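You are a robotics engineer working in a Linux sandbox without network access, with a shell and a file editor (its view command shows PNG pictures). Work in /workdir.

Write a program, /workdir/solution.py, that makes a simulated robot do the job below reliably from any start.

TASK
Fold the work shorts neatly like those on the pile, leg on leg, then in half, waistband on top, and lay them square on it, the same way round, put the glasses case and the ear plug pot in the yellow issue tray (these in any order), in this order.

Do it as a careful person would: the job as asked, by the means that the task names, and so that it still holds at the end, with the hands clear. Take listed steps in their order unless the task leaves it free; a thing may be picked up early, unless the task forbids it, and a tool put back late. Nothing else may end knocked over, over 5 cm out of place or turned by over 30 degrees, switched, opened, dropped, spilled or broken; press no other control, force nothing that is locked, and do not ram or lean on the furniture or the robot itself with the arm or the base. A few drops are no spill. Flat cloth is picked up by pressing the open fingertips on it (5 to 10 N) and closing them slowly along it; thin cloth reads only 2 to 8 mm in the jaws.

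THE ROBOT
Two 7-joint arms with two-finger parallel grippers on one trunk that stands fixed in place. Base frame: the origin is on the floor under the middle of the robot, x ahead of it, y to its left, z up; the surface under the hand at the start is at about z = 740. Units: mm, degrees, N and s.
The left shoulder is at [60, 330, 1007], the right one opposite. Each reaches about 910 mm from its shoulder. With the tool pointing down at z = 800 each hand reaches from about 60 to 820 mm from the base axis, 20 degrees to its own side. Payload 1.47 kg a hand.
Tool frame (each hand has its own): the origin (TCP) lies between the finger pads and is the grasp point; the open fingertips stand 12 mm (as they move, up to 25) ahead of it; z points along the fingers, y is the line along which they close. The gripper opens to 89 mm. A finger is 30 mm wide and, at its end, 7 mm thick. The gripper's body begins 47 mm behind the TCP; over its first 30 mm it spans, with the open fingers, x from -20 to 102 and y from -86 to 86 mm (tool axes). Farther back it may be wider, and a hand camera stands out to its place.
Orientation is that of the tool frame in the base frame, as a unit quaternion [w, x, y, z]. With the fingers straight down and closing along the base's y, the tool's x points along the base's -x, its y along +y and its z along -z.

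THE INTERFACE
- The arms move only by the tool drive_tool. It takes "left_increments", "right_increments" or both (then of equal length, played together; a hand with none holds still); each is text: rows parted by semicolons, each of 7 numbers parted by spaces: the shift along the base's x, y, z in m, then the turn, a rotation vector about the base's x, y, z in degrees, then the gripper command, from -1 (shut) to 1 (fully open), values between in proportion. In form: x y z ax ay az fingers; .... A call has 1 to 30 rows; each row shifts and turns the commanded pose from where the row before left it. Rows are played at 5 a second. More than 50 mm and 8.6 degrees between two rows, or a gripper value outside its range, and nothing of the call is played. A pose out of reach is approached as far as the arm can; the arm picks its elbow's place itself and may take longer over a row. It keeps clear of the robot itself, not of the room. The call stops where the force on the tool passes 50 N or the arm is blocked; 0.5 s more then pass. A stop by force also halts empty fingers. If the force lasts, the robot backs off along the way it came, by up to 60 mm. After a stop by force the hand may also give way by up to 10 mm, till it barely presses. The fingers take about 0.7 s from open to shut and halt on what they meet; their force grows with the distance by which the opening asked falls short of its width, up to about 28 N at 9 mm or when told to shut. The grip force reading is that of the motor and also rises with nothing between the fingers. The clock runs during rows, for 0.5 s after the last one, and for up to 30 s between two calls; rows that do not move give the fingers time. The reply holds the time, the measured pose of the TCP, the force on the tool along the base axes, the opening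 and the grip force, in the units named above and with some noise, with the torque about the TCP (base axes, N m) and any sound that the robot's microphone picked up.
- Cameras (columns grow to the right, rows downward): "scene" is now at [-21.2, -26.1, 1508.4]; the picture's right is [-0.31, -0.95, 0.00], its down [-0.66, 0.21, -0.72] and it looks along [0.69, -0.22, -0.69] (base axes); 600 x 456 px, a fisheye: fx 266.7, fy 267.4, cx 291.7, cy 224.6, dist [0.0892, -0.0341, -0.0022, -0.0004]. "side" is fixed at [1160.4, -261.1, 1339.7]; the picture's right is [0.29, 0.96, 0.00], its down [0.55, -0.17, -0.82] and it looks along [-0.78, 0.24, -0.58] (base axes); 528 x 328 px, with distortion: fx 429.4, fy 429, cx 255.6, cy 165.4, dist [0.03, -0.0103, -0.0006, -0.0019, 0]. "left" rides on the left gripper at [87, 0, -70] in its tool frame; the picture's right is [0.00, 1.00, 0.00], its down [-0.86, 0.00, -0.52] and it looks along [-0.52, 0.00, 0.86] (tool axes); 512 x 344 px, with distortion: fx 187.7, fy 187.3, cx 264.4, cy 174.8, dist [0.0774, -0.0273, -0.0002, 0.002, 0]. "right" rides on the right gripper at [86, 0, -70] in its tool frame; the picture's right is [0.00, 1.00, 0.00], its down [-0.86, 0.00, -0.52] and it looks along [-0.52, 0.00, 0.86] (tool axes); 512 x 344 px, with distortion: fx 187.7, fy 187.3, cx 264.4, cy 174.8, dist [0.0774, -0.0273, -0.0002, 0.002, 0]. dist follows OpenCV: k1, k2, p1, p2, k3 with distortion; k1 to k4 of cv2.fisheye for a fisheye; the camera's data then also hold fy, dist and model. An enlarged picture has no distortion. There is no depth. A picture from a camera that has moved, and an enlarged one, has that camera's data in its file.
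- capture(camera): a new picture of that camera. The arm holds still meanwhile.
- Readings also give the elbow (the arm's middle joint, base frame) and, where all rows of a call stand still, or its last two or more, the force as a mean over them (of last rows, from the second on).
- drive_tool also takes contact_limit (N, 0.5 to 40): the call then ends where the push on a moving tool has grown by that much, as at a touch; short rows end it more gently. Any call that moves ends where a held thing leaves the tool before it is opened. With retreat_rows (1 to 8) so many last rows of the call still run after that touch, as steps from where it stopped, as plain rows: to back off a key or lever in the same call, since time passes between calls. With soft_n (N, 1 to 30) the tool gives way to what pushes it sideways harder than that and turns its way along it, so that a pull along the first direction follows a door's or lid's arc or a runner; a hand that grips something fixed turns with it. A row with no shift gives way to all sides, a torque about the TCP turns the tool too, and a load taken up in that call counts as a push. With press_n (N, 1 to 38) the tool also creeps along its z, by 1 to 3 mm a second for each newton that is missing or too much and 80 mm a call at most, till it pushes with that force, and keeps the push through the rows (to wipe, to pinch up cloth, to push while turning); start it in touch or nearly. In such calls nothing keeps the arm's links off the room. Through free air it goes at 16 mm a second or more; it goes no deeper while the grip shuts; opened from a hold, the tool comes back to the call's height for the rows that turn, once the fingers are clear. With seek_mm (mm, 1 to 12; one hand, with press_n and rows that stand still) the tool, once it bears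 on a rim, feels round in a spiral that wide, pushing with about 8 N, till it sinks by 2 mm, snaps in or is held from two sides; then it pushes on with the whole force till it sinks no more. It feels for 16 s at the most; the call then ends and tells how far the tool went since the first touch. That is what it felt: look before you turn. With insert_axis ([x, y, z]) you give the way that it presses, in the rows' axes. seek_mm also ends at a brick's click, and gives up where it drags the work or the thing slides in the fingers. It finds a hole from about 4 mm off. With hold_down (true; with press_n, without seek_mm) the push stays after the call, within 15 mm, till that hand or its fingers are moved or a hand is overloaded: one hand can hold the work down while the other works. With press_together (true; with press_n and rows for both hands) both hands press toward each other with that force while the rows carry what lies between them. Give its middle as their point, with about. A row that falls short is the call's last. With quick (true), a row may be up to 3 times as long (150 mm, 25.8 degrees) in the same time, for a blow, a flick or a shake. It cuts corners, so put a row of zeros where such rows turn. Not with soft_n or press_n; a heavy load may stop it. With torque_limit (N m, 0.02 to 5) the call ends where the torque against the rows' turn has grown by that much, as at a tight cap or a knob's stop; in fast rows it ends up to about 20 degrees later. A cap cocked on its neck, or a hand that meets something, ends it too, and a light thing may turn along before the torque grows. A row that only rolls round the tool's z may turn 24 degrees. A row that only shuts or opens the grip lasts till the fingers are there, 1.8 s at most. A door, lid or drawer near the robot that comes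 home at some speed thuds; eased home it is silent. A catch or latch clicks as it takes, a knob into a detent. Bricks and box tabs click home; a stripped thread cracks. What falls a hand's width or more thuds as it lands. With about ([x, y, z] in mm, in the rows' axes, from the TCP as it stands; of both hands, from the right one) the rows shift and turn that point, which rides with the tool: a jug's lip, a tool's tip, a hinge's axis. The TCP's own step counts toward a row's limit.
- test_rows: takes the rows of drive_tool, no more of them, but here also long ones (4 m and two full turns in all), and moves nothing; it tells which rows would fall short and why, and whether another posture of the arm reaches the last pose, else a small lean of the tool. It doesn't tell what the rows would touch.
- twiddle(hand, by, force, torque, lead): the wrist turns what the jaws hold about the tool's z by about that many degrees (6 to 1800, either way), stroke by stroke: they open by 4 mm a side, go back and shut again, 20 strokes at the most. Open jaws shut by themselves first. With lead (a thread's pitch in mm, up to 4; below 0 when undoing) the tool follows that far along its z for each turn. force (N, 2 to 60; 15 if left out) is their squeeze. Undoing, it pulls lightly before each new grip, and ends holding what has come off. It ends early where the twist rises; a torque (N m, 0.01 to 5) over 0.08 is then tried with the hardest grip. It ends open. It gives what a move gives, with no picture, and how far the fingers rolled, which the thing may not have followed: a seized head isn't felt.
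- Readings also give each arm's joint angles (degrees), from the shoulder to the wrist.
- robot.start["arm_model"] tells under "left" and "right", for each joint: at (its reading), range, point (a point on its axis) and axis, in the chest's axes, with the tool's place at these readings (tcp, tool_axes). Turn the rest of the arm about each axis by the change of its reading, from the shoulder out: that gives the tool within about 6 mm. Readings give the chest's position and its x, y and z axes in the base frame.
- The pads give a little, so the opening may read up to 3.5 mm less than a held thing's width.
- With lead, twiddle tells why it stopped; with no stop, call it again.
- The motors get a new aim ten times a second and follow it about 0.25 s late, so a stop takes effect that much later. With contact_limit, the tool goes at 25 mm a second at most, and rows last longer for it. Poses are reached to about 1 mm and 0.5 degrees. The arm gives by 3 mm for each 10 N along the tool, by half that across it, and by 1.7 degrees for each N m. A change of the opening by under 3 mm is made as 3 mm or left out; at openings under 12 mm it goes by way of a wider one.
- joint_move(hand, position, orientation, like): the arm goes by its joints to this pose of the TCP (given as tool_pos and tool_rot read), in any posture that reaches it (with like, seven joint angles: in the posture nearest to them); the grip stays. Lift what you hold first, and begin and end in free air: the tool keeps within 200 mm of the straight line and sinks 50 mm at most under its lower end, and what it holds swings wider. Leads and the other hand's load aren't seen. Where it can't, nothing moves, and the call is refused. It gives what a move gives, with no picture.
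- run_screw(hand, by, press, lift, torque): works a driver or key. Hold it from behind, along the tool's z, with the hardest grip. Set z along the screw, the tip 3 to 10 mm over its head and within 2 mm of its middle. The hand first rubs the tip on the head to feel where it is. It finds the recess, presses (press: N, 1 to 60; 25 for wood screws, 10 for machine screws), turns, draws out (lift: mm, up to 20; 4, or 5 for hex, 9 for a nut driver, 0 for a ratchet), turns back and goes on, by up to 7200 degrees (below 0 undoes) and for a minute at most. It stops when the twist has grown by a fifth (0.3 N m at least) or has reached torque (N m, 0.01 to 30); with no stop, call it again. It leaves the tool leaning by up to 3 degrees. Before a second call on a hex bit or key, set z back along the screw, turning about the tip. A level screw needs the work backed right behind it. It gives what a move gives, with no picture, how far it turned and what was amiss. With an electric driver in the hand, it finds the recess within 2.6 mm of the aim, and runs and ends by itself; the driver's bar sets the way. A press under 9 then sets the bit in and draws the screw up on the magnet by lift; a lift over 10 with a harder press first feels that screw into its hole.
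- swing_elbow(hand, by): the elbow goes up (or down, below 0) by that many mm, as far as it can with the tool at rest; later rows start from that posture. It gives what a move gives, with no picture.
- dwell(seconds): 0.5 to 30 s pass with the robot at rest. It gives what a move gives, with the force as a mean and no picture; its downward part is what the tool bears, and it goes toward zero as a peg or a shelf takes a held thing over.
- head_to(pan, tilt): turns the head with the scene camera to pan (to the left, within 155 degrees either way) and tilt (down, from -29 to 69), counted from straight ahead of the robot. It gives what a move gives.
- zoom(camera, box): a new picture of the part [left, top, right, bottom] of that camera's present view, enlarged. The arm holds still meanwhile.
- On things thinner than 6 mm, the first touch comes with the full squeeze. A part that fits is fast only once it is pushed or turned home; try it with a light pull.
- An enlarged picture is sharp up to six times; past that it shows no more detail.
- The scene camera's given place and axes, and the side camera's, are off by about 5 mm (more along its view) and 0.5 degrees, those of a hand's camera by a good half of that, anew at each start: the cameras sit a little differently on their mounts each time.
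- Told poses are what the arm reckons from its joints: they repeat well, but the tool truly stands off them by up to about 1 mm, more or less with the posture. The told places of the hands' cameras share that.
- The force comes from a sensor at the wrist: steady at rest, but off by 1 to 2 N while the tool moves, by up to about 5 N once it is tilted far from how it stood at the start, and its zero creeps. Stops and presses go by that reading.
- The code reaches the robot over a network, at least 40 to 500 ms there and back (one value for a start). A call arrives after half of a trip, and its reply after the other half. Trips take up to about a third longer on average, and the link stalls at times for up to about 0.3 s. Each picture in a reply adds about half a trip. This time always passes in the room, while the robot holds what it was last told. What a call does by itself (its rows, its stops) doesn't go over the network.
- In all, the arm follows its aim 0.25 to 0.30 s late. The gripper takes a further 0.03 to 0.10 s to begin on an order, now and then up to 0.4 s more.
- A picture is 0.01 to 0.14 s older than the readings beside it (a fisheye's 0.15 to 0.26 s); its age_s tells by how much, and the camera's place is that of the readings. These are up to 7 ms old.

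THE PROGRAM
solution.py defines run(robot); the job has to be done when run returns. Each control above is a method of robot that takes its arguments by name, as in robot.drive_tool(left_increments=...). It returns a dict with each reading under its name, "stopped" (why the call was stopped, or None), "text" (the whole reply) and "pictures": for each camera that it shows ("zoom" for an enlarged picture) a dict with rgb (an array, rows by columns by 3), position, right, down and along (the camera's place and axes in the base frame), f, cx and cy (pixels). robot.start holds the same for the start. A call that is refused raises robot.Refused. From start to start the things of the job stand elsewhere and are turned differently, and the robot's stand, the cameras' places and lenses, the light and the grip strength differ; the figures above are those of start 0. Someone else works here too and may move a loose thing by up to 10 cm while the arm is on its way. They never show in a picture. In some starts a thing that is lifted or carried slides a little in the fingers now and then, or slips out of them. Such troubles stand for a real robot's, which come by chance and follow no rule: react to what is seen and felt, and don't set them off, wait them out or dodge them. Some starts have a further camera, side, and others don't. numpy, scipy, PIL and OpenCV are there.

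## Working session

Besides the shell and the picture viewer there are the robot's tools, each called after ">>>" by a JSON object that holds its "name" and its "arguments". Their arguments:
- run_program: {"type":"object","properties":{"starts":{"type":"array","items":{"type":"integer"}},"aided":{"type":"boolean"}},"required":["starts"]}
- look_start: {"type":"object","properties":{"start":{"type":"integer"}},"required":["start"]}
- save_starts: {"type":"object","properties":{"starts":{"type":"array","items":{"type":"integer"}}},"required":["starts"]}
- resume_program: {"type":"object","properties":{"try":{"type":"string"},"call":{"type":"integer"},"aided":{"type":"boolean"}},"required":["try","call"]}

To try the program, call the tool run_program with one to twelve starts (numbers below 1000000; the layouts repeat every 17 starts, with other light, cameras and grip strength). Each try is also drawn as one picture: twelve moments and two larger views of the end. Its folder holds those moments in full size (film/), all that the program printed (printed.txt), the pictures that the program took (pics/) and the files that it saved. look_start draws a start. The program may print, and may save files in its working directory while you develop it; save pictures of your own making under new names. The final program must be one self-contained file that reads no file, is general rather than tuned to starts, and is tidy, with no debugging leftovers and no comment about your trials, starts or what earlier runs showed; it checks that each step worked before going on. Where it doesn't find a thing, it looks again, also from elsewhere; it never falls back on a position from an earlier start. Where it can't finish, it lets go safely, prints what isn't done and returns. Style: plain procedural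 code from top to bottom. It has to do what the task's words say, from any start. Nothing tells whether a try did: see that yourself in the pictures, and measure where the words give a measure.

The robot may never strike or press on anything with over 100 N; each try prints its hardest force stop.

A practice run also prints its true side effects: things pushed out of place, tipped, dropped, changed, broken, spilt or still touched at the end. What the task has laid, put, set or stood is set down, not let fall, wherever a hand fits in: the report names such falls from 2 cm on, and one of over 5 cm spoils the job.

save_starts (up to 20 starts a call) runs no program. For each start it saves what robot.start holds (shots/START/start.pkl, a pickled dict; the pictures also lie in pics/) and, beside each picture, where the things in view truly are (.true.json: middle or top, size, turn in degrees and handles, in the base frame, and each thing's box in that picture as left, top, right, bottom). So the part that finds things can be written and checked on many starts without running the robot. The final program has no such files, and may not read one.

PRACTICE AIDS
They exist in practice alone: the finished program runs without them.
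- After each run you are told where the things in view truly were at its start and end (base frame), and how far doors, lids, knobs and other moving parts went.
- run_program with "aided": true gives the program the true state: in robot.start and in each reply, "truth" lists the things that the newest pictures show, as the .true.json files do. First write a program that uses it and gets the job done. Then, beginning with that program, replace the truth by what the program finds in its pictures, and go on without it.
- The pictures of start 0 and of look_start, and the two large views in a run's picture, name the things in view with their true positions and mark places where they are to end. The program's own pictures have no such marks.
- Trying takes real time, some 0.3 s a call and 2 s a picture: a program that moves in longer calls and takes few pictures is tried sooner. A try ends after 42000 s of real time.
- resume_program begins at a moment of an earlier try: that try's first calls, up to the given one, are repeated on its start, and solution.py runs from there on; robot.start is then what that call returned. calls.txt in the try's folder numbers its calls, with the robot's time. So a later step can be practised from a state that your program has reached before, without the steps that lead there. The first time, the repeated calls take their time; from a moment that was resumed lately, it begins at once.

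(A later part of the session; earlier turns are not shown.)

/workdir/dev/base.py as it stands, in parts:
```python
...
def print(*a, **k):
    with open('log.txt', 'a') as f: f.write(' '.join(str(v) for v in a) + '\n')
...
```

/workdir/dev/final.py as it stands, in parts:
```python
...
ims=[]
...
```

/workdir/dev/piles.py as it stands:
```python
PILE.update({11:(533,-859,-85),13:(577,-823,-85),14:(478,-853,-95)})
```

>>> {"name": "run_program", "arguments": {"starts": [124,125,126,127,128]}}

```text
start 124: the program ran to its end; ended at 211 s after 107 calls; force stops 0; side effects: none; picture: runs/026_start124/film.png
truly, at the start (base frame, mm): blue work shorts middle [538.0, -305.0, 743.0], its own corners (two of the hem, then the upper outer ends) [[300.0, 12.0, 747.0], [300.0, -622.0, 746.0], [779.0, -503.0, 747.0], [779.0, -111.0, 751.0]], the middle of its top edge [780.0, -305.0, 742.0], 100% lying open; glasses case middle [422.0, 237.0, 756.0], turned -153.0 degrees; yellow issue tray top [590.0, 115.0, 744.0], turned 0.0 degrees; ear plug pot middle [439.0, 43.0, 756.0], turned -63.0 degrees; issue tray middle [590.0, 115.0, 760.0], turned 0.0 degrees
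truly, at the end (base frame, mm): blue work shorts middle [544.0, -794.0, 781.0], its own corners (two of the hem, then the upper outer ends) [[638.0, -959.0, 778.0], [623.0, -953.0, 774.0], [703.0, -836.0, 790.0], [704.0, -823.0, 776.0]], the middle of its top edge [683.0, -643.0, 788.0], 32% lying open; glasses case middle [589.0, 95.0, 760.0], turned -90.0 degrees; yellow issue tray top [590.0, 115.0, 744.0], turned 0.0 degrees; ear plug pot middle [633.0, 149.0, 760.0], turned -116.0 degrees; issue tray middle [590.0, 115.0, 760.0], turned 0.0 degrees; folded work shorts middle [564.0, -814.0, 764.0], turned -86.0 degrees; folded work shorts middle [546.0, -827.0, 748.0], turned -89.0 degrees
Done: the shorts lie folded on the pile, and the pot and the case are in the tray.

start 125: the program ran to its end; ended at 237 s after 107 calls; force stops 0; side effects: none; picture: runs/026_start125/film.png
truly, at the start (base frame, mm): blue work shorts middle [488.0, -355.0, 743.0], its own corners (two of the hem, then the upper outer ends) [[250.0, -38.0, 747.0], [250.0, -672.0, 746.0], [729.0, -553.0, 747.0], [729.0, -161.0, 751.0]], the middle of its top edge [730.0, -355.0, 742.0], 100% lying open; glasses case middle [314.0, 134.0, 756.0], turned -126.0 degrees; yellow issue tray top [540.0, 65.0, 744.0], turned 0.0 degrees; ear plug pot middle [331.0, 26.0, 756.0], turned -150.0 degrees; issue tray middle [540.0, 65.0, 760.0], turned 0.0 degrees
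truly, at the end (base frame, mm): blue work shorts middle [487.0, -848.0, 781.0], its own corners (two of the hem, then the upper outer ends) [[547.0, -1027.0, 781.0], [527.0, -1026.0, 774.0], [634.0, -918.0, 791.0], [639.0, -910.0, 777.0]], the middle of its top edge [652.0, -726.0, 788.0], 32% lying open; glasses case middle [538.0, 46.0, 760.0], turned -91.0 degrees; yellow issue tray top [540.0, 65.0, 744.0], turned 0.0 degrees; ear plug pot middle [584.0, 98.0, 760.0], turned -171.0 degrees; issue tray middle [540.0, 65.0, 760.0], turned 0.0 degrees; folded work shorts middle [504.0, -871.0, 764.0], turned -96.0 degrees; folded work shorts middle [485.0, -876.0, 748.0], turned -98.0 degrees
Done: the shorts lie folded on the pile, and the pot and the case are in the tray.

start 126: the program ran to its end; ended at 226 s after 108 calls; force stops 0; side effects: none; picture: runs/026_start126/film.png
truly, at the start (base frame, mm): blue work shorts middle [588.0, -305.0, 743.0], its own corners (two of the hem, then the upper outer ends) [[350.0, 12.0, 747.0], [350.0, -622.0, 746.0], [829.0, -503.0, 747.0], [829.0, -111.0, 751.0]], the middle of its top edge [830.0, -305.0, 742.0], 100% lying open; glasses case middle [405.0, 140.0, 756.0], turned -107.0 degrees; yellow issue tray top [640.0, 115.0, 744.0], turned 0.0 degrees; ear plug pot middle [376.0, 256.0, 756.0], turned 99.0 degrees; issue tray middle [640.0, 115.0, 760.0], turned 0.0 degrees
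truly, at the end (base frame, mm): blue work shorts middle [531.0, -818.0, 781.0], its own corners (two of the hem, then the upper outer ends) [[610.0, -992.0, 788.0], [599.0, -986.0, 773.0], [686.0, -868.0, 790.0], [688.0, -856.0, 776.0]], the middle of its top edge [675.0, -673.0, 788.0], 31% lying open; glasses case middle [639.0, 96.0, 760.0], turned -90.0 degrees; yellow issue tray top [640.0, 115.0, 744.0], turned 0.0 degrees; ear plug pot middle [682.0, 147.0, 760.0], turned 23.0 degrees; issue tray middle [640.0, 115.0, 760.0], turned 0.0 degrees; folded work shorts middle [547.0, -837.0, 764.0], turned -88.0 degrees; folded work shorts middle [529.0, -851.0, 748.0], turned -90.0 degrees
Done: the shorts lie folded on the pile, and the pot and the case are in the tray.

start 127: the program ran to its end; ended at 214 s after 107 calls; force stops 0; side effects: none; picture: runs/026_start127/film.png
truly, at the start (base frame, mm): blue work shorts middle [538.0, -205.0, 743.0], its own corners (two of the hem, then the upper outer ends) [[300.0, 112.0, 747.0], [300.0, -522.0, 746.0], [779.0, -403.0, 747.0], [779.0, -11.0, 751.0]], the middle of its top edge [780.0, -205.0, 742.0], 100% lying open; glasses case middle [366.0, 337.0, 756.0], turned -1.0 degrees; yellow issue tray top [590.0, 215.0, 744.0], turned 0.0 degrees; ear plug pot middle [409.0, 211.0, 756.0], turned 97.0 degrees; issue tray middle [590.0, 215.0, 760.0], turned 0.0 degrees
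truly, at the end (base frame, mm): blue work shorts middle [495.0, -697.0, 781.0], its own corners (two of the hem, then the upper outer ends) [[595.0, -853.0, 776.0], [574.0, -860.0, 773.0], [654.0, -741.0, 784.0], [655.0, -719.0, 776.0]], the middle of its top edge [628.0, -549.0, 798.0], 32% lying open; glasses case middle [589.0, 197.0, 760.0], turned -91.0 degrees; yellow issue tray top [590.0, 215.0, 744.0], turned 0.0 degrees; ear plug pot middle [633.0, 248.0, 760.0], turned 27.0 degrees; issue tray middle [590.0, 215.0, 760.0], turned 0.0 degrees; folded work shorts middle [511.0, -715.0, 764.0], turned -82.0 degrees; folded work shorts middle [496.0, -725.0, 748.0], turned -85.0 degrees
Done: the shorts lie folded on the pile, and the pot and the case are in the tray.

start 128: the program ran to its end; ended at 265 s after 110 calls; force stops 0; side effects: none; picture: runs/026_start128/film.png
truly, at the start (base frame, mm): blue work shorts middle [488.0, -255.0, 743.0], its own corners (two of the hem, then the upper outer ends) [[250.0, 62.0, 747.0], [250.0, -572.0, 746.0], [729.0, -453.0, 747.0], [729.0, -61.0, 751.0]], the middle of its top edge [730.0, -255.0, 742.0], 100% lying open; glasses case middle [309.0, 217.0, 756.0], turned 142.0 degrees; yellow issue tray top [540.0, 165.0, 744.0], turned 0.0 degrees; ear plug pot middle [335.0, 98.0, 756.0], turned 153.0 degrees; issue tray middle [540.0, 165.0, 760.0], turned 0.0 degrees
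truly, at the end (base frame, mm): blue work shorts middle [440.0, -753.0, 781.0], its own corners (two of the hem, then the upper outer ends) [[510.0, -932.0, 780.0], [496.0, -925.0, 773.0], [591.0, -813.0, 790.0], [593.0, -802.0, 777.0]], the middle of its top edge [593.0, -619.0, 788.0], 32% lying open; glasses case middle [542.0, 145.0, 760.0], turned 90.0 degrees; yellow issue tray top [540.0, 165.0, 744.0], turned 0.0 degrees; ear plug pot middle [583.0, 196.0, 760.0], turned 103.0 degrees; issue tray middle [540.0, 165.0, 760.0], turned 0.0 degrees; folded work shorts middle [457.0, -777.0, 764.0], turned -93.0 degrees; folded work shorts middle [437.0, -786.0, 748.0], turned -95.0 degrees
Done: the shorts lie folded on the pile, and the pot and the case are in the tray.
```

```bash
cd /workdir; python3 dev/final.py 026 124 125 126 127 128
python3 - <<'E'
import numpy as np,cv2,glob
D={124:((564,-814,-86),(544,-794),(638,-959),(623,-953),(703,-836),(704,-823),(683,-643)),
125:((504,-871,-96),(487,-848),(547,-1027),(527,-1026),(634,-918),(639,-910),(652,-726)),
126:((547,-837,-88),(531,-818),(610,-992),(599,-986),(686,-868),(688,-856),(675,-673)),
127:((511,-715,-82),(495,-697),(595,-853),(574,-860),(654,-741),(655,-719),(628,-549)),
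128:((457,-777,-93),(440,-753),(510,-932),(496,-925),(591,-813),(593,-802),(593,-619))}
for s,(p,*q) in D.items():
    a=np.radians(p[2]+90); M=np.array([[np.cos(a),np.sin(a)],[-np.sin(a),np.cos(a)]]); q=np.rint((np.array(q)-p[:2])@M.T).astype(int)
    print(s,'hems',q[1],q[2],'waist',q[3],q[4],'neck',q[5],'| right %+d left %+d far %+d width %+d'%(-min(q[1,1],q[2,1])-158.5,q[5,1]-158.5,max(q[3:,0])-139,q[5,1]-min(q[1,1],q[2,1])-317))
top=cv2.imread('pics/a.png'); ims=[]
for s in D:
    fs=sorted(glob.glob(f'runs/026_start{s}/pics/*.png'))
    print(s,' '.join(f.split('/')[-1][:-4].replace('_left','L').replace('_right','R').replace('_scene','S') for f in fs if '/000_' not in f))
    a=cv2.resize(cv2.imread([f for f in fs if f.endswith('left.png')][-1]),(320,215)); cv2.putText(a,str(s),(4,18),0,.6,(0,0,255),2); ims.append(a)
cv2.imwrite('pics/f026.png',np.vstack([top,np.hstack(ims)]))
E
cmp solution.py runs/026_start124/solution.py && echo "solution.py is the file that was run"; grep -nE "open\(|pickle|truth|imwrite|np\.save|# dev" solution.py; awk 'length>120' solution.py | wc -l
```

```text
124 off the nominal edges (+ = outward): far +0 left +7 near +1 right -14 seen corner err [4. 2.] ang -0.2
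125 off the nominal edges (+ = outward): far -4 left +4 near +4 right -14 seen corner err [1. 1.] ang -0.0
126 off the nominal edges (+ = outward): far -1 left +1 near -0 right -4 seen corner err [2. 0.] ang 0.1
127 off the nominal edges (+ = outward): far +2 left -2 near +1 right -14 seen corner err [4. 1.] ang -0.7
128 off the nominal edges (+ = outward): far -5 left +9 near +4 right -12 seen corner err [-1.  2.] ang 0.3
124 hems [  64 -150] [  49 -143] waist [137 -32] [139 -19] neck [131 162] | right -8 left +3 far +0 width -5
125 hems [  59 -151] [  39 -152] waist [134 -33] [138 -25] neck [132 160] | right -6 left +1 far -1 width -5
126 hems [  58 -157] [  47 -151] waist [138 -36] [140 -24] neck [134 159] | right -1 left +0 far +1 width -1
127 hems [  64 -148] [  42 -152] waist [138 -46] [142 -24] neck [139 148] | right -6 left -10 far +3 width -17
128 hems [  61 -152] [  47 -146] waist [136 -29] [137 -18] neck [128 165] | right -6 left +6 far -2 width +0
124 005S 008R 013L 016L 032L 037R 052R 059R 064R 074R 082L 090R 095S 097L 099L 101L 112L 114L 116L 119L 121L 131L 133L
125 005S 008R 013L 016L 032L 037R 052R 059R 064R 074R 082L 090R 095S 097L 099L 101L 112L 115L 117L 119L 121L 132L 134L
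126 005S 008R 014L 016L 032L 037R 052R 059R 064R 076R 084L 092R 097S 099L 101L 104L 114L 117L 119L 121L 123L 134L 136L
127 005S 008R 014L 016L 032L 037R 053R 059R 064R 074R 082L 090R 095S 097L 099L 101L 113L 115L 117L 119L 121L 132L 134L
128 005S 008R 014L 016L 033L 039R 055R 061R 066R 077R 085L 093R 098S 100L 102L 105L 115L 118L 120L 122L 124L 127L 137L 139L
solution.py is the file that was run
0
```

View /workdir/pics/f026.png

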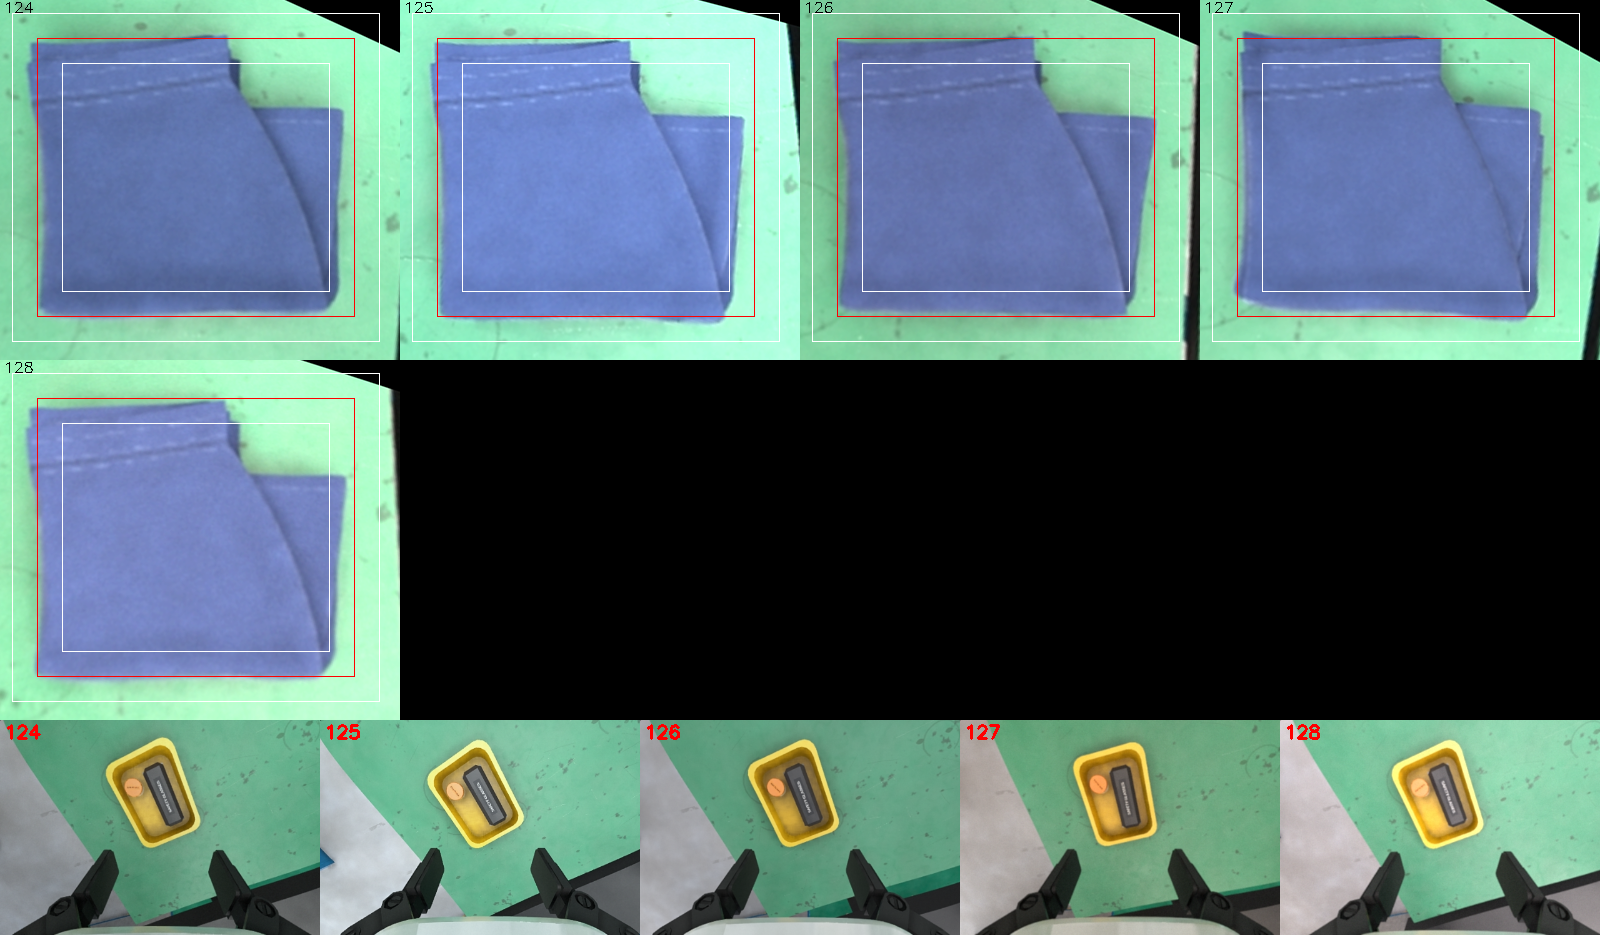

